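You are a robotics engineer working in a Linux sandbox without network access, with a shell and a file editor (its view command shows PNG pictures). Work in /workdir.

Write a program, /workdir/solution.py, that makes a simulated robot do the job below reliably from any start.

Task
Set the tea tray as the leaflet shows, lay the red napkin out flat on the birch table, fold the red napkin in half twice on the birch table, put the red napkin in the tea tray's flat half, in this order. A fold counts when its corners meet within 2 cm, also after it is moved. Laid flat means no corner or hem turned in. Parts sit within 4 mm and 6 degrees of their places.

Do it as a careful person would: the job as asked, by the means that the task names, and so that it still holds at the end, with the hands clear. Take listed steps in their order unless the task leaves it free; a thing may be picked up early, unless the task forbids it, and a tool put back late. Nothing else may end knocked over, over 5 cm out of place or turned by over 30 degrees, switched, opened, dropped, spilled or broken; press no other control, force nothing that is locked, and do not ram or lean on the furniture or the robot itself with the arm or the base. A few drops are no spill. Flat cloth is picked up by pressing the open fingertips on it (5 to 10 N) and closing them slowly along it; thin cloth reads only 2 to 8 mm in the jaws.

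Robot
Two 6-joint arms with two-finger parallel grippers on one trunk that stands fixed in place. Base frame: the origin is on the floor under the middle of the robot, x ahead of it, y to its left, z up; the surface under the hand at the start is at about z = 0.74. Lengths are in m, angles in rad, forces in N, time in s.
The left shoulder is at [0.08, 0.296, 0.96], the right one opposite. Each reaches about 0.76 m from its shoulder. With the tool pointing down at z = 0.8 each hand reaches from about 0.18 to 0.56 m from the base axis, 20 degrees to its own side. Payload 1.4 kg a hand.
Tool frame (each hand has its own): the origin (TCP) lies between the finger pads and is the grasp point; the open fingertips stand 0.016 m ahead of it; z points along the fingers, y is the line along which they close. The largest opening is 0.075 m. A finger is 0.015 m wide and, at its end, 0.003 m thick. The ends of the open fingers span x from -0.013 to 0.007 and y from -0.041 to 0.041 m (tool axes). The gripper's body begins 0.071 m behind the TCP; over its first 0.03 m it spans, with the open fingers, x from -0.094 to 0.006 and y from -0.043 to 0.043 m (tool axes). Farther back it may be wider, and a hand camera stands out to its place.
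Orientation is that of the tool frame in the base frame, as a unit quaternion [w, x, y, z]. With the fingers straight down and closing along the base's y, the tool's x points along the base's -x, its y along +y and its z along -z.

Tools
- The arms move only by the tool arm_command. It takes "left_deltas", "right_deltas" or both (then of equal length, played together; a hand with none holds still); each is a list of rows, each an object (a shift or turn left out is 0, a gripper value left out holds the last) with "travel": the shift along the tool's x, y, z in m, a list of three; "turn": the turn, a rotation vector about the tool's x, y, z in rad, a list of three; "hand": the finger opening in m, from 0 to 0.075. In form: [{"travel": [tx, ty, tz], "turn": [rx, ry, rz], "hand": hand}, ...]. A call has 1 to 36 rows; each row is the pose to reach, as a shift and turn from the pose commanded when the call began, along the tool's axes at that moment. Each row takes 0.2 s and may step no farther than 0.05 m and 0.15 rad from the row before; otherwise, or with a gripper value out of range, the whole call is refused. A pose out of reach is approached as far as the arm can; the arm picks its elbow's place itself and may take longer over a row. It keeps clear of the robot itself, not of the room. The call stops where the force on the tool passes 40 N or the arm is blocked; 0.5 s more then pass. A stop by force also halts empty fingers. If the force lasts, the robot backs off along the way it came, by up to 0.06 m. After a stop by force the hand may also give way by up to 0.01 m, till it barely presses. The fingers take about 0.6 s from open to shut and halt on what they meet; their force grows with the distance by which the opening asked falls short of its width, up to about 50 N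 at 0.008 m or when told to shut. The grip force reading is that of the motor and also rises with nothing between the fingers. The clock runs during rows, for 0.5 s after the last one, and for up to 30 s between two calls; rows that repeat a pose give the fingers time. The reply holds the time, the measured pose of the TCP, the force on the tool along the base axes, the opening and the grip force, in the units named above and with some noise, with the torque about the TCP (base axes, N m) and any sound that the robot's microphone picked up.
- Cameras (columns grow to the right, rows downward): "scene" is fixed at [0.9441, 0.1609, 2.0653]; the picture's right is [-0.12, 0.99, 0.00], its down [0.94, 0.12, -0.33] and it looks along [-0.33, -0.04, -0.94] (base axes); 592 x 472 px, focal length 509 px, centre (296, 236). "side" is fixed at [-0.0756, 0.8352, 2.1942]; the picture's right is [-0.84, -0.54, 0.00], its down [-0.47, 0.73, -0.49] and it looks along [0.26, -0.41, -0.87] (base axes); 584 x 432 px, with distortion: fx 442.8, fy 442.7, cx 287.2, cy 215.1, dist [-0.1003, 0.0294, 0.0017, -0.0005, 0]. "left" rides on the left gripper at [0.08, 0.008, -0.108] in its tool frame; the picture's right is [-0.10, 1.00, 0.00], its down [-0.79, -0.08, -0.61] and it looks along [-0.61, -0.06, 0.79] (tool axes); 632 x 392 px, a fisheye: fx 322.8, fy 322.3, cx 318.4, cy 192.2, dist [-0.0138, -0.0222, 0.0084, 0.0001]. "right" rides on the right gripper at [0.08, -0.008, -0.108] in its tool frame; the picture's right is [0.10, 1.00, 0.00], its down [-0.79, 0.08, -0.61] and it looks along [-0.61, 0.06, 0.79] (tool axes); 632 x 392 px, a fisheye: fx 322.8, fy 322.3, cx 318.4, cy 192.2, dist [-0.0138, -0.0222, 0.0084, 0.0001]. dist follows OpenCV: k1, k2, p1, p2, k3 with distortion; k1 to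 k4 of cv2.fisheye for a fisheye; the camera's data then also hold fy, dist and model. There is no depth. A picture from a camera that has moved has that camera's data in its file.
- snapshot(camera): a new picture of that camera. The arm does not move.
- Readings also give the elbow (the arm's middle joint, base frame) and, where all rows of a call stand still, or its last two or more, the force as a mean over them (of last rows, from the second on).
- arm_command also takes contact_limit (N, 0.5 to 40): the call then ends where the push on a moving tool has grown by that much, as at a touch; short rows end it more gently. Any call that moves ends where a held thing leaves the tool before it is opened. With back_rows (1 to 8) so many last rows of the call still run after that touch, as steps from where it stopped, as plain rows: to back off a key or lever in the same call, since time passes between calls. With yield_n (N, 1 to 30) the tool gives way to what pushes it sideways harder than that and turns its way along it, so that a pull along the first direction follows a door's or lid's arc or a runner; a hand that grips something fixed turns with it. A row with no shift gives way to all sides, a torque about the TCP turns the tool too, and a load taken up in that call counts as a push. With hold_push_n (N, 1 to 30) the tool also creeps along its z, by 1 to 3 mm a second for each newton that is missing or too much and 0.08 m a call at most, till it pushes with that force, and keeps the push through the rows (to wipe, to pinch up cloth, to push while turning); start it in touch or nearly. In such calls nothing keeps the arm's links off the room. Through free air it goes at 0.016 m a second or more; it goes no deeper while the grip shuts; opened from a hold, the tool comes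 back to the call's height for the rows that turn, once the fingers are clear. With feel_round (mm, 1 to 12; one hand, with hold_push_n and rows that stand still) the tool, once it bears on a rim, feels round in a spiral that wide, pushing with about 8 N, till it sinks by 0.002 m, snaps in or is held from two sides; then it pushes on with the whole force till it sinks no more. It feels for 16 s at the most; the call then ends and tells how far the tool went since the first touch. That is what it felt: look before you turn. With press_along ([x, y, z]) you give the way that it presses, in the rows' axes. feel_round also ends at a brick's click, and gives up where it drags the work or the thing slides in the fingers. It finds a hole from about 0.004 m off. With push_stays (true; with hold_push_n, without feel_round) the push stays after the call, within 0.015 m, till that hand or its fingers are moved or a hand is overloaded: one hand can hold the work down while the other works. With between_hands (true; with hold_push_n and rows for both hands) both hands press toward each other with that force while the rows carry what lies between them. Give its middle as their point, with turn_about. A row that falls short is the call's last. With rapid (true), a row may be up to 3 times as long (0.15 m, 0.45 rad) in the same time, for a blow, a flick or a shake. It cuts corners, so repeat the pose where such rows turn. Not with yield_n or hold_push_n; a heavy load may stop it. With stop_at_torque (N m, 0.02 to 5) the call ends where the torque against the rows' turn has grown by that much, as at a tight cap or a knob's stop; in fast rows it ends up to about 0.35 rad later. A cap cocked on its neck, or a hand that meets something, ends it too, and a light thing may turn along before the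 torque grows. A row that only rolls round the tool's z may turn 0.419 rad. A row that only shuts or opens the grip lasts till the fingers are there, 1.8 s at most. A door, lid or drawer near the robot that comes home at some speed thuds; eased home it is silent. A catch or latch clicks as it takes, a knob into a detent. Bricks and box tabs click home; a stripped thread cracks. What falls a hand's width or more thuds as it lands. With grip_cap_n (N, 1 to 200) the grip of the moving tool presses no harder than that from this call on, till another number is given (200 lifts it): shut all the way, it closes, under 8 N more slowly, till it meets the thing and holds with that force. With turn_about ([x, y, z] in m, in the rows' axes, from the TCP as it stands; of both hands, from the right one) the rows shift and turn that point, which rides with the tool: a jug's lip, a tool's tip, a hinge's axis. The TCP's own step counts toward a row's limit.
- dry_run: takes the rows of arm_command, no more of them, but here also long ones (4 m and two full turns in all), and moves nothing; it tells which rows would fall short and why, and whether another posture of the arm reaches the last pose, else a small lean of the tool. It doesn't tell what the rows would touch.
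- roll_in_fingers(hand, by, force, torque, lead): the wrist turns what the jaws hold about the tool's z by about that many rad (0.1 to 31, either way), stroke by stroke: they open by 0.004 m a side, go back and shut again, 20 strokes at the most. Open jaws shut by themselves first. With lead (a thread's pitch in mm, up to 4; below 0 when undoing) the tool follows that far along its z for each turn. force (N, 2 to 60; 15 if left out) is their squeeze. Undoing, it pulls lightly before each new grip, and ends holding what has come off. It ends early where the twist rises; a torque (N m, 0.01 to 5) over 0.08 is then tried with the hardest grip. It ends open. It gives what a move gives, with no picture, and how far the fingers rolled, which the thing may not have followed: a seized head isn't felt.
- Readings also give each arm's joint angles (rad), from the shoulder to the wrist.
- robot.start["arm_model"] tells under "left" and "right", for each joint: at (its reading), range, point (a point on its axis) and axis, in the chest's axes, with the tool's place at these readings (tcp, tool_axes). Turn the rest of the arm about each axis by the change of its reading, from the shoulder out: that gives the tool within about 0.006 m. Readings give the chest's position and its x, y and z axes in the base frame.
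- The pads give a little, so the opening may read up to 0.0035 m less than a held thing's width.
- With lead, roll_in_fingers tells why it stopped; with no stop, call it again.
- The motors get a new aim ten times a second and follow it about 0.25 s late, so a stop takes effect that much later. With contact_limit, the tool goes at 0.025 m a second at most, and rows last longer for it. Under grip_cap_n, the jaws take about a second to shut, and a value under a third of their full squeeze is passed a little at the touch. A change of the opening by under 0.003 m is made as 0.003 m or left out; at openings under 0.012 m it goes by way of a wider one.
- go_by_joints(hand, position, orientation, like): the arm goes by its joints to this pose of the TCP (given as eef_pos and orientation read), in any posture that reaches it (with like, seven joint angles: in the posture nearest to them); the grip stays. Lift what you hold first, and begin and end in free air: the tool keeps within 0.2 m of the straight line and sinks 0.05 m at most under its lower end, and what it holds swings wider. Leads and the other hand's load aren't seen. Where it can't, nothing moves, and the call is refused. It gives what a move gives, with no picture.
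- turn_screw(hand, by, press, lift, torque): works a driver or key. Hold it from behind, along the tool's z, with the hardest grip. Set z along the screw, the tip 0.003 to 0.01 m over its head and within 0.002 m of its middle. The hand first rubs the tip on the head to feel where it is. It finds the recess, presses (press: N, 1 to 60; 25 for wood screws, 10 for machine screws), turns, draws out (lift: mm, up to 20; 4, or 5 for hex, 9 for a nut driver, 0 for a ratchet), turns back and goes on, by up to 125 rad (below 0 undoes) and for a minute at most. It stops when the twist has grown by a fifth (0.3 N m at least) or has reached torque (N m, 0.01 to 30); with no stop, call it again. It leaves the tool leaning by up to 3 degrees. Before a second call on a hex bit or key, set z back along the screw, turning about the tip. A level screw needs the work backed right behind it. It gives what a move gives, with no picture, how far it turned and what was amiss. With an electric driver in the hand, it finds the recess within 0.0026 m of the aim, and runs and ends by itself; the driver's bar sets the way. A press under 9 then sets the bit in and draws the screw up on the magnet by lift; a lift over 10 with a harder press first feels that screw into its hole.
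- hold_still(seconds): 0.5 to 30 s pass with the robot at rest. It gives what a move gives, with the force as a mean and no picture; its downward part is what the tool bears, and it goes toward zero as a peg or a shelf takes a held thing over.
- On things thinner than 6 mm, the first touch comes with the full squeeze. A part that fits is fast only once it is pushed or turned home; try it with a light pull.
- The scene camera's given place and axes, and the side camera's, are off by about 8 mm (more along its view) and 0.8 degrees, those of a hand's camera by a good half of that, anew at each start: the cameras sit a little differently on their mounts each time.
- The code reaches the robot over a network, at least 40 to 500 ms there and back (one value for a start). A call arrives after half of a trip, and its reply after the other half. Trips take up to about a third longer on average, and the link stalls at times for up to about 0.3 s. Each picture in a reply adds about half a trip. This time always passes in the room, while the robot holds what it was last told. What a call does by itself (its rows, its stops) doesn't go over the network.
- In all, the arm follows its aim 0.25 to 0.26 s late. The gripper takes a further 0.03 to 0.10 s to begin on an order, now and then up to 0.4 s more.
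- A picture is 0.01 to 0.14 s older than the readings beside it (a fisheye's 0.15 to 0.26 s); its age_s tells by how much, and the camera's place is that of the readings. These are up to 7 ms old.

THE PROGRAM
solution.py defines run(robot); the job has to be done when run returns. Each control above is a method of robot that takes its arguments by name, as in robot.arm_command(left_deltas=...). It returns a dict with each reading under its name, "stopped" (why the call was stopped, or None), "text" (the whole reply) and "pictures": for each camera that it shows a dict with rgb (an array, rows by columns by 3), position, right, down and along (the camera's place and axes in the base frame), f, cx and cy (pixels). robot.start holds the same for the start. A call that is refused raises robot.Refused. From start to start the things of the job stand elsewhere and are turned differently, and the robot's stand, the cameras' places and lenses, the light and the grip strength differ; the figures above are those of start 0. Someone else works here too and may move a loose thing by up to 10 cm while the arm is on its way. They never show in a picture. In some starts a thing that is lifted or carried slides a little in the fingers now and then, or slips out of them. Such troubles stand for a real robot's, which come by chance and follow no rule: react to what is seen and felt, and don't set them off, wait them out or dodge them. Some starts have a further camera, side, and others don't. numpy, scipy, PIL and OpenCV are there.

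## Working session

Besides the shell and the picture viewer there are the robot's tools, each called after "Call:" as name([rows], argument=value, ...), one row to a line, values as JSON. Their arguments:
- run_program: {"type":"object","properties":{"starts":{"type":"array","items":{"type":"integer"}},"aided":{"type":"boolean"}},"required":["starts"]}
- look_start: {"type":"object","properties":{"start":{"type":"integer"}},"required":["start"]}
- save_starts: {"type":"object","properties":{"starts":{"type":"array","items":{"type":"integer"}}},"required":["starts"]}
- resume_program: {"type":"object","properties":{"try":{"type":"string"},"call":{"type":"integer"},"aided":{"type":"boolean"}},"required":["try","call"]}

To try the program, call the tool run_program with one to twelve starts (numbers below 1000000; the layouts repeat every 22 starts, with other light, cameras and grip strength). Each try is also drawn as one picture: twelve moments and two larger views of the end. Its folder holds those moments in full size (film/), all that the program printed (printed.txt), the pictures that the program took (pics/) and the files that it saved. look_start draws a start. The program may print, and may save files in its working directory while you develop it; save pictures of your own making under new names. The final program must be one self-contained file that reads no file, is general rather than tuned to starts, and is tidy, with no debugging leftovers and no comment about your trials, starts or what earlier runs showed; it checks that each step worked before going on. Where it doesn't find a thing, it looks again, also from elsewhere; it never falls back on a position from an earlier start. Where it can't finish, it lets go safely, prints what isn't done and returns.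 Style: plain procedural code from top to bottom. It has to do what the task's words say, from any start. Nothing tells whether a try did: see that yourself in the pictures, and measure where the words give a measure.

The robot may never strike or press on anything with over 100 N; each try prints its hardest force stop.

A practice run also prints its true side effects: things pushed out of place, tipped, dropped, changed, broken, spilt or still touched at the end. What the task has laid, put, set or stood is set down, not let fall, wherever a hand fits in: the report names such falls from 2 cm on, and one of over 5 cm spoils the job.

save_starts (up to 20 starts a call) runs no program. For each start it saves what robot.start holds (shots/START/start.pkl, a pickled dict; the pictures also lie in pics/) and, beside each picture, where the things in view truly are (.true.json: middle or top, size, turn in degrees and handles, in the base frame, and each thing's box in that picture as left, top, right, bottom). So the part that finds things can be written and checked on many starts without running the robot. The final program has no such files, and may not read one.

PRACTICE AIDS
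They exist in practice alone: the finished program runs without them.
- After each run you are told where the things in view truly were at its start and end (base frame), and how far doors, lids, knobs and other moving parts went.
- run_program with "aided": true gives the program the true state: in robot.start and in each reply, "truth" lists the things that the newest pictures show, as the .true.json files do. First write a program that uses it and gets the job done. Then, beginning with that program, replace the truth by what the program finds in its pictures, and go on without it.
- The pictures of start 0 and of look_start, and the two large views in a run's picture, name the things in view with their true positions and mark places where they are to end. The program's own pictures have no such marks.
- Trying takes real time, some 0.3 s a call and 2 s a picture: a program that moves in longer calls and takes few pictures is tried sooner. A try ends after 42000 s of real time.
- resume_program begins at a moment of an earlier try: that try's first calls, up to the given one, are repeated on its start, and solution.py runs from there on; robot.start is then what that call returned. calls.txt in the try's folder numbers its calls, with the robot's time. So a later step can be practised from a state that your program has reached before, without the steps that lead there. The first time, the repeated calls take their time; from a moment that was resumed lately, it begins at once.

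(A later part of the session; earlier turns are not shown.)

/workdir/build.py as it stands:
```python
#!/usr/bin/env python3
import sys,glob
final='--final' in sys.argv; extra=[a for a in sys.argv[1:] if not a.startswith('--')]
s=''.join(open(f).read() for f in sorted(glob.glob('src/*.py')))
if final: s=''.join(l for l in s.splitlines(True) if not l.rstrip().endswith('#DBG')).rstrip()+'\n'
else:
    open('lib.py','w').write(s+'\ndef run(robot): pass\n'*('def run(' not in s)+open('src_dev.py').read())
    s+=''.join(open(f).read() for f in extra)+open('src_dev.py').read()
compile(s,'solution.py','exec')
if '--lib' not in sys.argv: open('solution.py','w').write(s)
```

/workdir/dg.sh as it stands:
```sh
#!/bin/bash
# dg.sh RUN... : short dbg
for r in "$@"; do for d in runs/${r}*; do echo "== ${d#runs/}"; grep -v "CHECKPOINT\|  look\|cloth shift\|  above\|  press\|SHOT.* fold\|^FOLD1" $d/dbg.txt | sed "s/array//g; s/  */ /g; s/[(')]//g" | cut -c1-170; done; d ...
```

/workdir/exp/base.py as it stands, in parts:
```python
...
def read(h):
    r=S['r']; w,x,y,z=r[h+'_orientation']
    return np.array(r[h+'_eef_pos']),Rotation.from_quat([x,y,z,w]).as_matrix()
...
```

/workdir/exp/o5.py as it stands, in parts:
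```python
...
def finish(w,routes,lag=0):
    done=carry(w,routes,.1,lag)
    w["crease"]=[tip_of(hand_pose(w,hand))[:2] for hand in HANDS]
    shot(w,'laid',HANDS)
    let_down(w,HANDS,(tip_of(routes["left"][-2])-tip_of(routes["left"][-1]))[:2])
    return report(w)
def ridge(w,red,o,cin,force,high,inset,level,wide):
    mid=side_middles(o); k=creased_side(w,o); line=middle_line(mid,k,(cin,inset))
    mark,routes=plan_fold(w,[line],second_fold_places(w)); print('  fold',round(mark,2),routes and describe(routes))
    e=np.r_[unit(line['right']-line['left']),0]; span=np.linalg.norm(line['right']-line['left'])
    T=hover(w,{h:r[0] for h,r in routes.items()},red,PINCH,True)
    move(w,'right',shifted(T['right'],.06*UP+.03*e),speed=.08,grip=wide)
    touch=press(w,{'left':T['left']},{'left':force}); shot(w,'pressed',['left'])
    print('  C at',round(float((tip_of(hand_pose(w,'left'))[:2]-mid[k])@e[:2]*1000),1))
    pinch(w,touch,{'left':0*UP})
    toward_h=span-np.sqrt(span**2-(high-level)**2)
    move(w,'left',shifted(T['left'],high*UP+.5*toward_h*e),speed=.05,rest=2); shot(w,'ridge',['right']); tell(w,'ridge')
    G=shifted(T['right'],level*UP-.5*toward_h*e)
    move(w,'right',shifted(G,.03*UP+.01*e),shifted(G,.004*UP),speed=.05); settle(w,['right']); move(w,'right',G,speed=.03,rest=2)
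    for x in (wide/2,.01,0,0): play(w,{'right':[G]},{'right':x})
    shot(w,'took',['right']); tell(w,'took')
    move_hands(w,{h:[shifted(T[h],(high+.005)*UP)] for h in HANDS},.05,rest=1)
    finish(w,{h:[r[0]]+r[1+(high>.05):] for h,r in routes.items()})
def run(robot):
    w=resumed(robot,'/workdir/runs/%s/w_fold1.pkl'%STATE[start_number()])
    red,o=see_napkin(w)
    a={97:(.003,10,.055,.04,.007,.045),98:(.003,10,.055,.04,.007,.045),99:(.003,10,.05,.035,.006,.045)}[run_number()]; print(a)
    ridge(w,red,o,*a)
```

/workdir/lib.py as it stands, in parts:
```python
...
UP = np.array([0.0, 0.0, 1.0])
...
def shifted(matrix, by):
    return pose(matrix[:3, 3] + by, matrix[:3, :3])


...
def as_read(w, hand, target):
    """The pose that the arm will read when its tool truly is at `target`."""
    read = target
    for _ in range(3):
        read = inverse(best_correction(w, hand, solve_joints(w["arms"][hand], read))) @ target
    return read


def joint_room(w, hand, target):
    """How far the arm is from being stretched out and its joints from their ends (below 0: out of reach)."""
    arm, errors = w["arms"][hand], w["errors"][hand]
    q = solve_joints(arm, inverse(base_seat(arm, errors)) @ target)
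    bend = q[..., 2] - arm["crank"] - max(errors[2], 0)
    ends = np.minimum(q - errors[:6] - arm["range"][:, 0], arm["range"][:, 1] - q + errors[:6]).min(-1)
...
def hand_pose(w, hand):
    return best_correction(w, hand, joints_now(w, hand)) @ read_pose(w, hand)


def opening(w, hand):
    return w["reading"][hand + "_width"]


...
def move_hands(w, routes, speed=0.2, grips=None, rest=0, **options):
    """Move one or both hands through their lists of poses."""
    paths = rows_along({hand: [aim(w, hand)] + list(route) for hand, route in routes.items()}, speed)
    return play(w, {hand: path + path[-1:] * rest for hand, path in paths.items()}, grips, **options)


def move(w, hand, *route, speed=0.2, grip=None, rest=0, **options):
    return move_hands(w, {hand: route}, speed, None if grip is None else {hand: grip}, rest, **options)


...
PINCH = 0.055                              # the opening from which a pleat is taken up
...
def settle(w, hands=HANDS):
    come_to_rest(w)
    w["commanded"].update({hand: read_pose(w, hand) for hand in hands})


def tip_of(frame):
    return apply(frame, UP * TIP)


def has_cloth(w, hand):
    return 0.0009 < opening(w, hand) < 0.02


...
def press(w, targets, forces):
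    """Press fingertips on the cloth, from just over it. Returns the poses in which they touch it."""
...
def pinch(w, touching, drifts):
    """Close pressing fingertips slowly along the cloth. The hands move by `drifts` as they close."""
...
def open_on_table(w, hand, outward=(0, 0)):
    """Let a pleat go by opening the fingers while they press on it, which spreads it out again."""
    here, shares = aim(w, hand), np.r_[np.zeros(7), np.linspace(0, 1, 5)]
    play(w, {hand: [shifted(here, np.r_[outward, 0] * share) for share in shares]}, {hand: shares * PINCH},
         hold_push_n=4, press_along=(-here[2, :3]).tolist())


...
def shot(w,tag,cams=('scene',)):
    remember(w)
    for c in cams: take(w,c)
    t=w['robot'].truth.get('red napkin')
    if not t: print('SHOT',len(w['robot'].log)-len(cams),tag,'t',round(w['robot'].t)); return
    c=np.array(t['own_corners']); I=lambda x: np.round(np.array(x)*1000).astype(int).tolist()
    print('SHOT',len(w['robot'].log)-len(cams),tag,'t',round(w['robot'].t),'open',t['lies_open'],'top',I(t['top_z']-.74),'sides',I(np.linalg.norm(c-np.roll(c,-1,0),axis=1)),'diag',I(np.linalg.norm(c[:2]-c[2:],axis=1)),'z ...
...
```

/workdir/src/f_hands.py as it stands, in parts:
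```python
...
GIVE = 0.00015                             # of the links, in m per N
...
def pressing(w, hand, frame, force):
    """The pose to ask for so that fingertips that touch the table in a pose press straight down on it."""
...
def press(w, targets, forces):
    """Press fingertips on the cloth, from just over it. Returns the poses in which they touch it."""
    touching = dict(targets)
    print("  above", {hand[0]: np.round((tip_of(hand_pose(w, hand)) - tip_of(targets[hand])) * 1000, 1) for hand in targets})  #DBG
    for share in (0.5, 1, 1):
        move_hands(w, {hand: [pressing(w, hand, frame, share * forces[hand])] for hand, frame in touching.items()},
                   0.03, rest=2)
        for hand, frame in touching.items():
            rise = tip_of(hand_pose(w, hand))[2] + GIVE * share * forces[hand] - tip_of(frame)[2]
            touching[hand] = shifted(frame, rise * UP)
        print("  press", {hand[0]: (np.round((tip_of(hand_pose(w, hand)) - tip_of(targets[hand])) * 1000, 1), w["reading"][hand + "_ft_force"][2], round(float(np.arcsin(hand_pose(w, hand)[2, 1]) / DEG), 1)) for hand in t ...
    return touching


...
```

View /workdir/v/a.png

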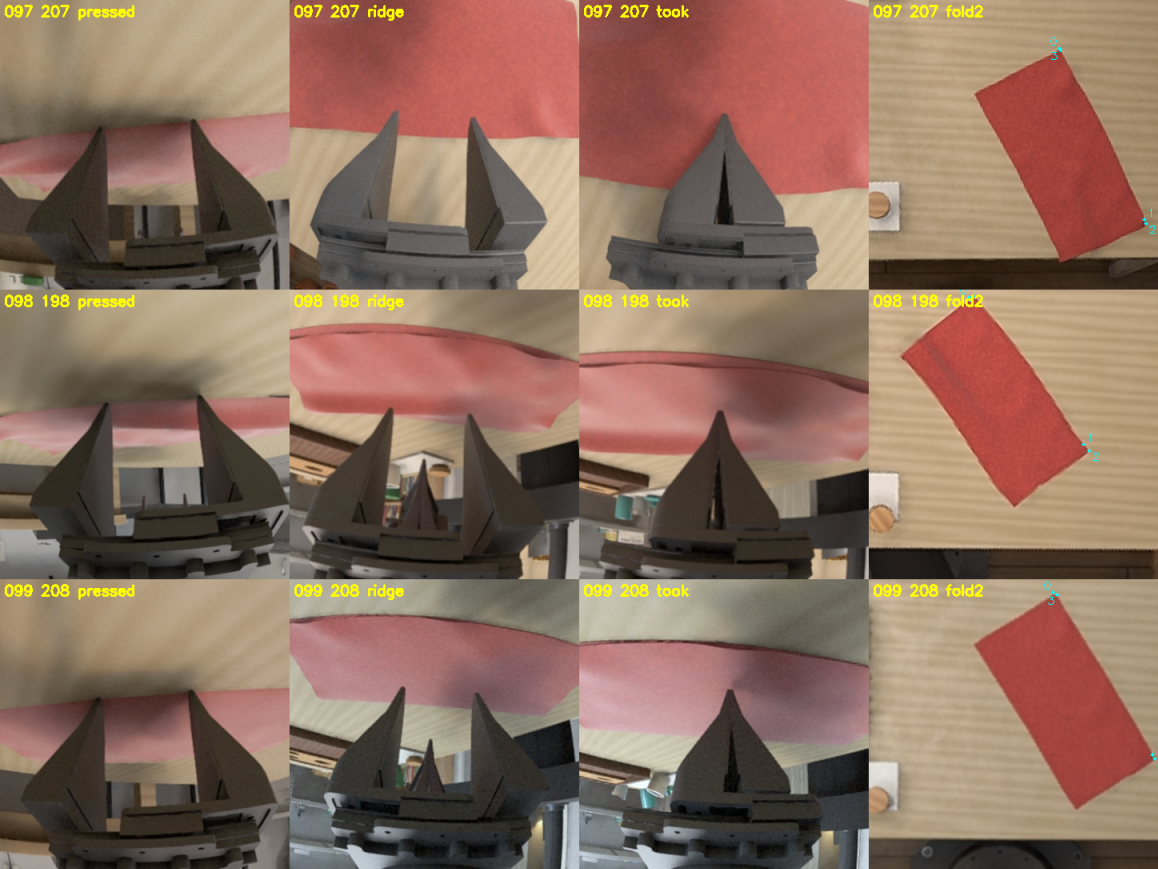

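```bash
cd /workdir && python3 - <<'E'
s=open('exp/o5.py').read()
s=s.replace("""    touch=press(w,{'left':T['left']},{'left':force}); shot(w,'pressed',['left'])
    print('  C at',round(float((tip_of(hand_pose(w,'left'))[:2]-mid[k])@e[:2]*1000),1))
    pinch(w,touch,{'left':0*UP})
""","""    for _ in range(3):
        touch=press(w,{'left':T['left']},{'left':force}); shot(w,'pressed',['left'])
        print('  C at',round(float((tip_of(hand_pose(w,'left'))[:2]-mid[k])@e[:2]*1000),1))
        pinch(w,touch,{'left':0*UP})
        if opening(w,'left')>.002: break
        step=-.003 if has_cloth(w,'left') else .004
        if step<0: open_on_table(w,'left')
        T['left']=shifted(T['left'],step*e)
        move(w,'left',shifted(T['left'],.025*UP),speed=.04); move(w,'left',shifted(T['left'],.011*UP),speed=.04,grip=PINCH,rest=3); settle(w,['left'])
""")
s=s.replace("{97:(.003,10,.055,.04,.007,.045),98:(.003,10,.055,.04,.007,.045),99:(.003,10,.05,.035,.006,.045)}","{100:(.009,9,.055,.04,.007,.045),101:(.009,9,.055,.04,.007,.045),102:(.009,9,.05,.035,.006,.045)}")
open('exp/o5.py','w').write(s)
E
./build.py exp/f1.py exp/o5.py
```

```text
(no output)
```

Call:
resume_program(try="054_start207", call=155, aided=true)

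```text
start 207: the program ran to its end; ended at 351 s after 56 calls; force stops 0; side effects: none; picture: runs/100_start207/film.png
truly, at the start (base frame, m): wooden tea tray middle [0.502, 0.376, 0.751], turned -91.0 degrees; tea cup middle [0.284, 0.558, 0.784], turned 169.0 degrees; mint tea tin middle [0.285, 0.292, 0.778], turned 147.0 degrees; sugar pot middle [0.276, 0.215, 0.77], turned 24.0 degrees; tea infuser middle [0.315, 0.46, 0.775], turned -90.0 degrees; cup lid middle [0.266, 0.382, 0.761], turned -172.0 degrees; sugar pot lid middle [0.315, 0.127, 0.757], turned -90.0 degrees; red napkin middle [0.469, -0.253, 0.758], its own corners [[0.477, -0.165, 0.764], [0.503, -0.249, 0.741], [0.531, -0.391, 0.741], [0.34, -0.208, 0.741]], 36% lying open; birch table top [0.63, 0.17, 0.74], turned -90.0 degrees; tea tray's flat half top [0.501, 0.3, 0.745], turned -91.0 degrees; drying board middle [0.315, 0.34, 0.744], turned -90.0 degrees
truly, at the end (base frame, m): wooden tea tray middle [0.502, 0.376, 0.751], turned -91.0 degrees; tea cup middle [0.284, 0.558, 0.784], turned 169.0 degrees; mint tea tin middle [0.285, 0.292, 0.778], turned 147.0 degrees; sugar pot middle [0.276, 0.215, 0.77], turned 24.0 degrees; tea infuser middle [0.315, 0.46, 0.775], turned -90.0 degrees; cup lid middle [0.266, 0.382, 0.761], turned -172.0 degrees; sugar pot lid middle [0.315, 0.127, 0.757], turned -90.0 degrees; red napkin middle [0.332, -0.067, 0.747], its own corners [[0.265, -0.126, 0.741], [0.264, -0.134, 0.746], [0.259, -0.133, 0.741], [0.261, -0.118, 0.741]], 24% lying open; birch table top [0.63, 0.17, 0.74], turned -90.0 degrees; tea tray's flat half top [0.501, 0.3, 0.745], turned -91.0 degrees; moisture meter middle [0.25, -0.617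, 0.91], turned 90.0 degrees; copper watering jug middle [0.038, -0.681, 0.962], turned -70.0 degrees; drying board middle [0.315, 0.34, 0.744], turned -90.0 degrees; seedling tray middle [0.52, -0.66, 0.934], turned 90.0 degrees; soaking bowl middle [-0.17, -0.63, 0.928], turned 90.0 degrees
```

Call:
resume_program(try="054_start198", call=145, aided=true)

```text
start 198: the program ran to its end; ended at 464 s after 92 calls; force stops 6, the hardest at 47 N; side effects: none; picture: runs/101_start198/film.png
truly, at the start (base frame, m): wooden tea tray middle [0.516, 0.351, 0.751], turned -86.0 degrees; tea cup middle [0.338, 0.543, 0.784], turned 59.0 degrees; mint tea tin middle [0.294, 0.283, 0.778], turned -112.0 degrees; sugar pot middle [0.341, 0.213, 0.77], turned 107.0 degrees; tea infuser middle [0.315, 0.46, 0.775], turned -90.0 degrees; cup lid middle [0.315, 0.37, 0.763], turned -90.0 degrees; sugar pot lid middle [0.285, 0.121, 0.757], turned -139.0 degrees; red napkin middle [0.42, -0.223, 0.756], its own corners [[0.445, -0.117, 0.765], [0.452, -0.228, 0.741], [0.47, -0.364, 0.75], [0.321, -0.165, 0.741]], 35% lying open; birch table top [0.63, 0.17, 0.74], turned -90.0 degrees; tea tray's flat half top [0.522, 0.274, 0.745], turned -86.0 degrees; drying board middle [0.315, 0.34, 0.744], turned -90.0 degrees
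truly, at the end (base frame, m): wooden tea tray middle [0.516, 0.351, 0.751], turned -86.0 degrees; tea cup middle [0.338, 0.543, 0.784], turned 59.0 degrees; mint tea tin middle [0.294, 0.283, 0.778], turned -112.0 degrees; sugar pot middle [0.341, 0.213, 0.77], turned 107.0 degrees; tea infuser middle [0.315, 0.46, 0.775], turned -90.0 degrees; cup lid middle [0.315, 0.37, 0.763], turned -90.0 degrees; sugar pot lid middle [0.285, 0.121, 0.757], turned -139.0 degrees; red napkin middle [0.467, -0.064, 0.743], its own corners [[0.628, -0.007, 0.742], [0.393, -0.208, 0.748], [0.383, -0.215, 0.741], [0.63, -0.018, 0.741]], 49% lying open; birch table top [0.63, 0.17, 0.74], turned -90.0 degrees; tea tray's flat half top [0.522, 0.274, 0.745], turned -86.0 degrees; moisture meter middle [0.25, -0.617, 0.91], turned 90.0 degrees; copper watering jug middle [0.038, -0.681, 0.962], turned -70.0 degrees; drying board middle [0.315, 0.34, 0.744], turned -90.0 degrees; seedling tray middle [0.52, -0.66, 0.934], turned 90.0 degrees; soaking bowl middle [-0.17, -0.63, 0.928], turned 90.0 degrees
```

Call:
resume_program(try="054_start208", call=170, aided=true)

```text
start 208: the program ran to its end; ended at 403 s after 58 calls; force stops 0; side effects: none; picture: runs/102_start208/film.png
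truly, at the start (base frame, m): wooden tea tray middle [0.51, 0.38, 0.751], turned -90.0 degrees; tea cup middle [0.261, 0.623, 0.781], turned 161.0 degrees; mint tea tin middle [0.265, 0.33, 0.776], turned 120.0 degrees; sugar pot middle [0.368, 0.233, 0.767], turned -83.0 degrees; tea infuser middle [0.371, 0.626, 0.772], turned -72.0 degrees; cup lid middle [0.267, 0.42, 0.761], turned 122.0 degrees; sugar pot lid middle [0.294, 0.174, 0.757], turned -114.0 degrees; red napkin middle [0.37, -0.21, 0.757], its own corners [[0.397, -0.118, 0.757], [0.402, -0.218, 0.741], [0.412, -0.364, 0.741], [0.248, -0.178, 0.741]], 37% lying open; birch table top [0.63, 0.22, 0.74], turned -90.0 degrees; tea tray's flat half top [0.51, 0.304, 0.745], turned -90.0 degrees; drying board middle [0.315, 0.39, 0.744], turned -90.0 degrees
truly, at the end (base frame, m): wooden tea tray middle [0.51, 0.38, 0.751], turned -90.0 degrees; tea cup middle [0.261, 0.623, 0.781], turned 161.0 degrees; mint tea tin middle [0.265, 0.33, 0.776], turned 120.0 degrees; sugar pot middle [0.368, 0.233, 0.767], turned -83.0 degrees; tea infuser middle [0.371, 0.626, 0.772], turned -72.0 degrees; cup lid middle [0.267, 0.42, 0.761], turned 122.0 degrees; sugar pot lid middle [0.294, 0.174, 0.757], turned -114.0 degrees; red napkin middle [0.375, -0.001, 0.746], its own corners [[0.31, -0.079, 0.741], [0.296, -0.056, 0.745], [0.292, -0.057, 0.742], [0.295, -0.058, 0.741]], 25% lying open; birch table top [0.63, 0.22, 0.74], turned -90.0 degrees; tea tray's flat half top [0.51, 0.304, 0.745], turned -90.0 degrees; moisture meter middle [0.25, -0.567, 0.91], turned 90.0 degrees; copper watering jug middle [0.038, -0.631, 0.962], turned -70.0 degrees; drying board middle [0.315, 0.39, 0.744], turned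 -90.0 degrees; seedling tray middle [0.52, -0.61, 0.934], turned 90.0 degrees; soaking bowl middle [-0.17, -0.58, 0.928], turned 90.0 degrees; seed jar middle [-0.09, -0.75, 0.944], turned 90.0 degrees
```

```bash
cd /workdir && ./dg.sh 100 101 102; python3 t55.py 100,101,102 ridge,took,hang,fold2 5 .65
```

```text
== 100_start207
0.009, 9, 0.055, 0.04, 0.007, 0.045
 fold 0.4 {l: [-65, 40, -90, 48], r: [-245, 30, 90, 41]}
SHOT 21 pressed t 304 open 0.5 top 13 sides [311, 11, 316, 3] diag [319, 308] z [2, 8, 1, 1] w [546, 450]
 C at 18.2
 pinch {l: 0.0022, [ 2.5, -5.2, -1.1]}
SHOT 32 ridge t 316 open 0.44 top 68 sides [286, 11, 293, 2] diag [294, 285] z [1, 8, 1, 1] w [22, 450]
 ridge w 0.0022 0.045 F 44.8 0.0 len [286. 293. 11. 2.] z [1. 8. 1. 1.]
SHOT 41 took t 326 open 0.38 top 70 sides [232, 8, 236, 0] diag [236, 232] z [1, 8, 1, 1] w [22, 31]
 took w 0.0022 0.0031 F 45.6 51.3 len [232. 236. 8. 0.] z [1. 8. 1. 1.]
SHOT 44 hang t 333 open 0.09 top 208 sides [18, 12, 9, 9] diag [7, 18] z [54, 65, 55, 51] w [22, 31]
SHOT 47 laid t 338 open 0.19 top 48 sides [9, 9, 15, 10] diag [7, 16] z [1, 9, 1, 3] w [22, 34]
 !! 51 342.3 [right hand out of reach, approached as far as the arm can: row 5 row 5: joint 4 at its end 1 is at the shoulder; short by 0.008 m and 0.0 rad]
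FOLD2 10:9 20:9 21:7 30:8 31:17 32:15 [128. 161. 154. 155.] 5 0.23
 at [[4, 7], [3, -1], [-2, 0], [-1, 15]]
== 101_start198
0.009, 9, 0.055, 0.04, 0.007, 0.045
 fold 0.51 {l: [-53, 40, -73, 42], r: [-233, 30, 90, 41]}
SHOT 20 pressed t 357 open 0.5 top 16 sides [306, 15, 314, 10] diag [319, 301] z [2, 8, 1, 1] w [548, 448]
 C at 17.7
 pinch {l: 0.0019, [-0. , -6.3, -1.2]}
SHOT 37 pressed t 382 open 0.48 top 23 sides [309, 15, 317, 11] diag [323, 304] z [2, 8, 1, 1] w [548, 448]
 C at 2.2
 !! 38 383.6 [stopped in row 1 left hand: the force on the tool passed its limit at 40 N the readings are from after the stop; the commanded pose is now the measured one]
 !! 39 384.9 [stopped in row 1 left hand: the force on the tool passed its limit at 43 N the readings are from after the stop; the commanded pose is now the measured one]
 !! 40 386.2 [stopped in row 1 left hand: the force on the tool passed its limit at 40 N the readings are from after the stop; the commanded pose is now the measured one]
 !! 44 391.1 [stopped in row 1 left hand: the force on the tool passed its limit at 47 N the readings are from after the stop; the commanded pose is now the measured one]
 pinch {l: 0.0, [-1.8, 3.3, 0.9]}
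SHOT 53 pressed t 404 open 0.48 top 23 sides [309, 15, 317, 11] diag [323, 304] z [2, 8, 1, 1] w [544, 448]
 C at 8.6
 !! 55 406.6 [stopped in row 1 left hand: the held thing left the tool; the commanded pose is now the measured one]
 !! 57 408.6 [stopped in row 1 left hand: the force on the tool passed its limit at 40 N the readings are from after the stop; the commanded pose is now the measured one]
 !! 59 410.6 [stopped in row 1 left hand: the force on the tool passed its limit at 40 N the readings are from after the stop; the commanded pose is now the measured one]
 pinch {l: 0.0, [-1.9, 3.6, -1. ]}
SHOT 67 ridge t 422 open 0.48 top 27 sides [309, 14, 316, 11] diag [321, 304] z [2, 8, 1, 1] w [548, 448]
 ridge w 0.0548 0.0448 F 0.0 0.1 len [309. 316. 14. 11.] z [2. 8. 1. 1.]
SHOT 77 took t 434 open 0.48 top 27 sides [309, 14, 316, 11] diag [321, 304] z [2, 8, 1, 1] w [548, 0]
 took w 0.0548 0.0 F 0.1 39.2 len [309. 316. 14. 11.] z [2. 8. 1. 1.]
SHOT 80 hang t 442 open 0.48 top 27 sides [309, 14, 316, 11] diag [321, 304] z [2, 8, 1, 1] w [548, 0]
SHOT 83 laid t 448 open 0.48 top 27 sides [309, 14, 316, 11] diag [321, 304] z [2, 8, 1, 1] w [544, 0]
 !! 87 453.8 [right hand out of reach, approached as far as the arm can: row 6 row 6: joint 4 at its end 1 is at the shoulder; short by 0.007 m and 0.0 rad]
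FOLD2 10:309 20:321 21:14 30:11 31:303 32:315 [157. 327. 162. 275.] 21 0.467
 at [[29, -3], [71, 304], [74, 316], [20, 4]]
== 102_start208
0.009, 9, 0.05, 0.035, 0.006, 0.045
 fold 0.51 {l: [-58, 40, -73, 42], r: [-238, 30, 90, 41]}
SHOT 21 pressed t 346 open 0.52 top 6 sides [311, 7, 312, 7] diag [317, 305] z [1, 2, 1, 1] w [547, 448]
 C at 15.9
 pinch {l: 0.0023, [ 4.7, -3. , -1.3]}
SHOT 32 ridge t 357 open 0.44 top 69 sides [290, 8, 294, 5] diag [297, 286] z [1, 3, 1, 1] w [23, 448]
 ridge w 0.0023 0.0448 F 37.3 0.1 len [290. 294. 8. 5.] z [1. 3. 1. 1.]
SHOT 42 took t 373 open 0.37 top 70 sides [234, 5, 238, 1] diag [238, 233] z [2, 3, 1, 1] w [23, 30]
 took w 0.0023 0.003 F 37.6 25.5 len [234. 238. 5. 1.] z [2. 3. 1. 1.]
SHOT 45 hang t 380 open 0.08 top 206 sides [35, 16, 2, 24] diag [26, 18] z [57, 64, 51, 50] w [23, 30]
SHOT 48 laid t 386 open 0.21 top 48 sides [28, 6, 3, 26] diag [29, 5] z [1, 6, 2, 1] w [23, 30]
 !! 52 389.4 [right hand out of reach, approached as far as the arm can: row 1 row 1: joint 4 at its end 1 is at the shoulder; short by 0.007 m and 0.0 rad]
FOLD2 10:27 20:28 21:5 30:25 31:4 32:3 [161. 142. 141. 161.] 15 0.234
 at [[22, -4], [8, 19], [4, 18], [7, 17]]
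```

View /workdir/v/a.png

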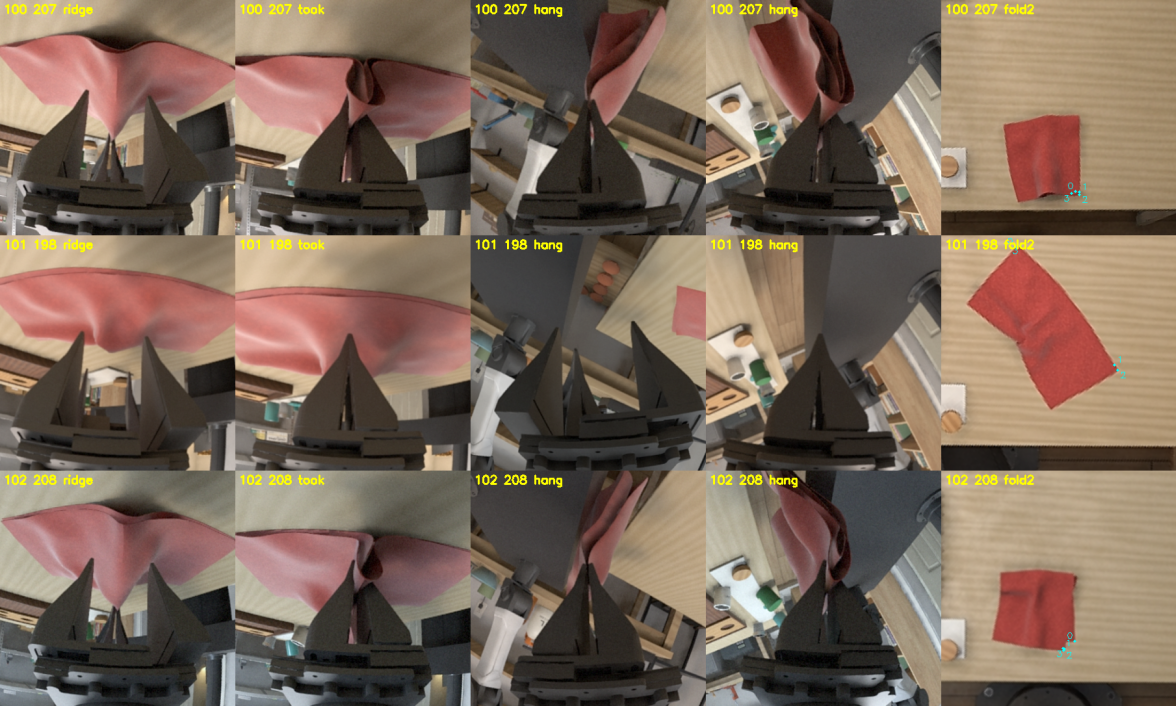

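```bash
cd /workdir
grep -A4 "SHOT 37\|pinch" runs/101*/dbg.txt | grep "press \|above" | head -8 | cut -c1-120
python3 - <<'E'
s=open('exp/o5.py').read()
a=s.index("    for _ in range(3):\n        touch"); b=s.index("    toward_h=")
s=s[:a]+"    pinch(w,press(w,{'left':T['left']},{'left':force}),{'left':0*UP})\n"+s[b:]
s=s.replace("{100:(.009,9,.055,.04,.007,.045),101:(.009,9,.055,.04,.007,.045),102:(.009,9,.05,.035,.006,.045)}","{103:(.008,9,.065,.062,.012,.04),104:(.008,9,.065,.062,.012,.04),105:(.008,9,.07,.072,.018,.04)}")
s=s.replace("finish(w,{h:[r[0]]+r[1+(high>.05):]","finish(w,{h:[r[0]]+r[2:]")
open('exp/o5.py','w').write(s)
s=open('src/f_hands.py').read()
old=s[s.index("    for share in (0.5, 1, 1):"):s.index('        print("  press"')]
new='''    slid = {hand: 0 * UP for hand in targets}
    for share in (0.5, 1, 1):
        move_hands(w, {hand: [shifted(pressing(w, hand, frame, share * forces[hand]), -slid[hand])]
                       for hand, frame in touching.items()}, 0.03, rest=2)
        for hand, frame in touching.items():
            off = tip_of(hand_pose(w, hand)) - tip_of(frame)
            touching[hand] = shifted(frame, (off[2] + GIVE * share * forces[hand]) * UP)
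            slid[hand] = slid[hand] + off * (0.7, 0.7, 0)
'''
open('src/f_hands.py','w').write(s.replace(old,new))
E
./build.py exp/f1.py exp/o5.py
```

```text
  above {'l': array([ 2.8, 11.1,  5. ])}
  press {'l': (array([-0.9,  8.5, -0.8]), 26.1, 0.3)}
  press {'l': (array([-1.6,  9.1, -3.4]), 30.4, 0.1)}
  press {'l': (array([-2.2,  9.8, -5. ]), 30.7, 0.1)}
  above {'l': array([-2.6,  2.9,  6.9])}
  press {'l': (array([-4.4,  4.6, -0.4]), 20.6, -0.2)}
  press {'l': (array([-4.9,  4.7, -1.5]), 27.8, 0.0)}
  press {'l': (array([-4.9,  4.8, -1.6]), 28.6, 0.1)}
```

Call:
resume_program(try="054_start208", call=170, aided=true)

```text
start 208: the program ran to its end; ended at 405 s after 57 calls; force stops 0; side effects: none; picture: runs/103_start208/film.png
truly, at the start (base frame, m): wooden tea tray middle [0.51, 0.38, 0.751], turned -90.0 degrees; tea cup middle [0.261, 0.623, 0.781], turned 161.0 degrees; mint tea tin middle [0.265, 0.33, 0.776], turned 120.0 degrees; sugar pot middle [0.368, 0.233, 0.767], turned -83.0 degrees; tea infuser middle [0.371, 0.626, 0.772], turned -72.0 degrees; cup lid middle [0.267, 0.42, 0.761], turned 122.0 degrees; sugar pot lid middle [0.294, 0.174, 0.757], turned -114.0 degrees; red napkin middle [0.37, -0.21, 0.757], its own corners [[0.397, -0.118, 0.757], [0.402, -0.218, 0.741], [0.412, -0.364, 0.741], [0.248, -0.178, 0.741]], 37% lying open; birch table top [0.63, 0.22, 0.74], turned -90.0 degrees; tea tray's flat half top [0.51, 0.304, 0.745], turned -90.0 degrees; drying board middle [0.315, 0.39, 0.744], turned -90.0 degrees
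truly, at the end (base frame, m): wooden tea tray middle [0.51, 0.38, 0.751], turned -90.0 degrees; tea cup middle [0.261, 0.623, 0.781], turned 161.0 degrees; mint tea tin middle [0.265, 0.33, 0.776], turned 120.0 degrees; sugar pot middle [0.368, 0.233, 0.767], turned -83.0 degrees; tea infuser middle [0.371, 0.626, 0.772], turned -72.0 degrees; cup lid middle [0.267, 0.42, 0.761], turned 122.0 degrees; sugar pot lid middle [0.294, 0.174, 0.757], turned -114.0 degrees; red napkin middle [0.342, -0.022, 0.748], its own corners [[0.267, -0.069, 0.741], [0.258, -0.07, 0.745], [0.255, -0.067, 0.742], [0.26, -0.069, 0.742]], 21% lying open; birch table top [0.63, 0.22, 0.74], turned -90.0 degrees; tea tray's flat half top [0.51, 0.304, 0.745], turned -90.0 degrees; moisture meter middle [0.25, -0.567, 0.91], turned 90.0 degrees; copper watering jug middle [0.038, -0.631, 0.962], turned -70.0 degrees; drying board middle [0.315, 0.39, 0.744], turned -90.0 degrees; seedling tray middle [0.52, -0.61, 0.934], turned 90.0 degrees; soaking bowl middle [-0.17, -0.58, 0.928], turned 90.0 degrees
```

Call:
resume_program(try="054_start198", call=145, aided=true)

```text
start 198: the program ran to its end; ended at 414 s after 56 calls; force stops 0; side effects: none; picture: runs/104_start198/film.png
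truly, at the start (base frame, m): wooden tea tray middle [0.516, 0.351, 0.751], turned -86.0 degrees; tea cup middle [0.338, 0.543, 0.784], turned 59.0 degrees; mint tea tin middle [0.294, 0.283, 0.778], turned -112.0 degrees; sugar pot middle [0.341, 0.213, 0.77], turned 107.0 degrees; tea infuser middle [0.315, 0.46, 0.775], turned -90.0 degrees; cup lid middle [0.315, 0.37, 0.763], turned -90.0 degrees; sugar pot lid middle [0.285, 0.121, 0.757], turned -139.0 degrees; red napkin middle [0.42, -0.223, 0.756], its own corners [[0.445, -0.117, 0.765], [0.452, -0.228, 0.741], [0.47, -0.364, 0.75], [0.321, -0.165, 0.741]], 35% lying open; birch table top [0.63, 0.17, 0.74], turned -90.0 degrees; tea tray's flat half top [0.522, 0.274, 0.745], turned -86.0 degrees; drying board middle [0.315, 0.34, 0.744], turned -90.0 degrees
truly, at the end (base frame, m): wooden tea tray middle [0.516, 0.351, 0.751], turned -86.0 degrees; tea cup middle [0.338, 0.543, 0.784], turned 59.0 degrees; mint tea tin middle [0.294, 0.283, 0.778], turned -112.0 degrees; sugar pot middle [0.341, 0.213, 0.77], turned 107.0 degrees; tea infuser middle [0.315, 0.46, 0.775], turned -90.0 degrees; cup lid middle [0.315, 0.37, 0.763], turned -90.0 degrees; sugar pot lid middle [0.285, 0.121, 0.757], turned -139.0 degrees; red napkin middle [0.48, -0.064, 0.742], its own corners [[0.648, -0.027, 0.742], [0.396, -0.205, 0.748], [0.385, -0.212, 0.741], [0.648, -0.037, 0.741]], 51% lying open; birch table top [0.63, 0.17, 0.74], turned -90.0 degrees; tea tray's flat half top [0.522, 0.274, 0.745], turned -86.0 degrees; moisture meter middle [0.25, -0.617, 0.91], turned 90.0 degrees; copper watering jug middle [0.038, -0.681, 0.962], turned -70.0 degrees; drying board middle [0.315, 0.34, 0.744], turned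 -90.0 degrees; seedling tray middle [0.52, -0.66, 0.934], turned 90.0 degrees; soaking bowl middle [-0.17, -0.63, 0.928], turned 90.0 degrees
```

Call:
resume_program(try="054_start207", call=155, aided=true)

```text
start 207: the program ran to its end; ended at 348 s after 55 calls; force stops 0; side effects: none; picture: runs/105_start207/film.png
truly, at the start (base frame, m): wooden tea tray middle [0.502, 0.376, 0.751], turned -91.0 degrees; tea cup middle [0.284, 0.558, 0.784], turned 169.0 degrees; mint tea tin middle [0.285, 0.292, 0.778], turned 147.0 degrees; sugar pot middle [0.276, 0.215, 0.77], turned 24.0 degrees; tea infuser middle [0.315, 0.46, 0.775], turned -90.0 degrees; cup lid middle [0.266, 0.382, 0.761], turned -172.0 degrees; sugar pot lid middle [0.315, 0.127, 0.757], turned -90.0 degrees; red napkin middle [0.469, -0.253, 0.758], its own corners [[0.477, -0.165, 0.764], [0.503, -0.249, 0.741], [0.531, -0.391, 0.741], [0.34, -0.208, 0.741]], 36% lying open; birch table top [0.63, 0.17, 0.74], turned -90.0 degrees; tea tray's flat half top [0.501, 0.3, 0.745], turned -91.0 degrees; drying board middle [0.315, 0.34, 0.744], turned -90.0 degrees
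truly, at the end (base frame, m): wooden tea tray middle [0.502, 0.376, 0.751], turned -91.0 degrees; tea cup middle [0.284, 0.558, 0.784], turned 169.0 degrees; mint tea tin middle [0.285, 0.292, 0.778], turned 147.0 degrees; sugar pot middle [0.276, 0.215, 0.77], turned 24.0 degrees; tea infuser middle [0.315, 0.46, 0.775], turned -90.0 degrees; cup lid middle [0.266, 0.382, 0.761], turned -172.0 degrees; sugar pot lid middle [0.315, 0.127, 0.757], turned -90.0 degrees; red napkin middle [0.346, -0.068, 0.747], its own corners [[0.26, -0.108, 0.741], [0.264, -0.109, 0.75], [0.254, -0.114, 0.742], [0.256, -0.109, 0.742]], 24% lying open; birch table top [0.63, 0.17, 0.74], turned -90.0 degrees; tea tray's flat half top [0.501, 0.3, 0.745], turned -91.0 degrees; moisture meter middle [0.25, -0.617, 0.91], turned 90.0 degrees; copper watering jug middle [0.038, -0.681, 0.962], turned -70.0 degrees; drying board middle [0.315, 0.34, 0.744], turned -90.0 degrees; seedling tray middle [0.52, -0.66, 0.934], turned 90.0 degrees; soaking bowl middle [-0.17, -0.63, 0.928], turned 90.0 degrees
```

```bash
cd /workdir && ./dg.sh 103 104 105; python3 t55.py 103,104,105 ridge,took,hang,fold2 5 .65
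```

```text
== 103_start208
0.008, 9, 0.065, 0.062, 0.012, 0.04
 fold 0.2 {l: [-58, 40, -90, 41], r: [-238, 30, 90, 48]}
 pinch {l: 0.0023, [ 3. , -2.9, -1.1]}
SHOT 31 ridge t 358 open 0.4 top 84 sides [271, 7, 277, 3] diag [278, 270] z [1, 2, 1, 1] w [23, 399]
 ridge w 0.0023 0.0399 F 34.6 0.0 len [271. 277. 7. 3.] z [1. 2. 1. 1.]
SHOT 41 took t 374 open 0.31 top 86 sides [208, 5, 214, 4] diag [212, 210] z [1, 2, 1, 1] w [23, 27]
 took w 0.0023 0.0027 F 34.6 15.2 len [208. 214. 5. 4.] z [1. 2. 1. 1.]
SHOT 44 hang t 381 open 0.08 top 217 sides [29, 11, 9, 16] diag [23, 17] z [56, 63, 53, 52] w [23, 27]
SHOT 47 laid t 386 open 0.17 top 54 sides [11, 5, 5, 8] diag [14, 5] z [1, 5, 2, 1] w [23, 34]
 !! 51 390.2 [left hand out of reach, approached as far as the arm can: row 4 row 4: joint 4 at its end 1 is at the shoulder; short by 0.006 m and 0.0 rad]
FOLD2 10:9 20:12 21:5 30:7 31:3 32:5 [157. 152. 155. 107.] 14 0.199
 at [[12, 2], [3, -1], [0, 2], [5, 1]]
== 104_start198
0.008, 9, 0.065, 0.062, 0.012, 0.04
 fold 0.2 {l: [-53, 40, -90, 48], r: [-233, 40, 90, 48]}
 pinch {l: 0.0, [-1.5, -4.2, -0.9]}
SHOT 31 ridge t 373 open 0.51 top 16 sides [309, 15, 316, 10] diag [322, 303] z [2, 8, 1, 1] w [0, 400]
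 ridge w 0.0 0.04 F 37.0 0.0 len [309. 316. 15. 10.] z [2. 8. 1. 1.]
SHOT 41 took t 385 open 0.51 top 16 sides [309, 15, 316, 10] diag [322, 303] z [2, 8, 1, 1] w [0, 0]
 took w 0.0 0.0 F 36.9 38.5 len [309. 316. 15. 10.] z [2. 8. 1. 1.]
SHOT 44 hang t 393 open 0.51 top 16 sides [309, 15, 316, 10] diag [322, 303] z [2, 8, 1, 1] w [0, 0]
SHOT 47 laid t 399 open 0.51 top 16 sides [309, 15, 316, 10] diag [322, 303] z [2, 8, 1, 1] w [0, 0]
FOLD2 10:308 20:321 21:14 30:10 31:302 32:315 [156. 321. 154. 297.] 10 0.492
 at [[17, -3], [33, 305], [34, 318], [9, 3]]
== 105_start207
0.008, 9, 0.07, 0.072, 0.018, 0.04
 fold 0.26 {l: [-65, 40, -90, 48], r: [-245, 40, 90, 48]}
 pinch {l: 0.0019, [ 0.3, -0.5, -1.8]}
SHOT 31 ridge t 315 open 0.4 top 87 sides [276, 12, 284, 2] diag [285, 275] z [1, 8, 1, 1] w [19, 397]
 ridge w 0.0019 0.0397 F 39.3 0.1 len [276. 284. 12. 2.] z [1. 8. 1. 1.]
SHOT 40 took t 324 open 0.31 top 88 sides [212, 9, 220, 4] diag [217, 215] z [1, 8, 1, 1] w [19, 28]
 took w 0.0019 0.0028 F 39.9 50.9 len [212. 220. 9. 4.] z [1. 8. 1. 1.]
SHOT 43 hang t 330 open 0.09 top 220 sides [30, 22, 10, 5] diag [14, 29] z [46, 63, 44, 43] w [19, 28]
SHOT 46 laid t 335 open 0.18 top 57 sides [10, 13, 5, 4] diag [8, 11] z [1, 10, 2, 2] w [19, 28]
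FOLD2 10:9 20:8 21:13 30:4 31:11 32:5 [159. 143. 158. 132.] 14 0.224
 at [[7, 8], [11, 8], [3, 0], [3, 6]]
```

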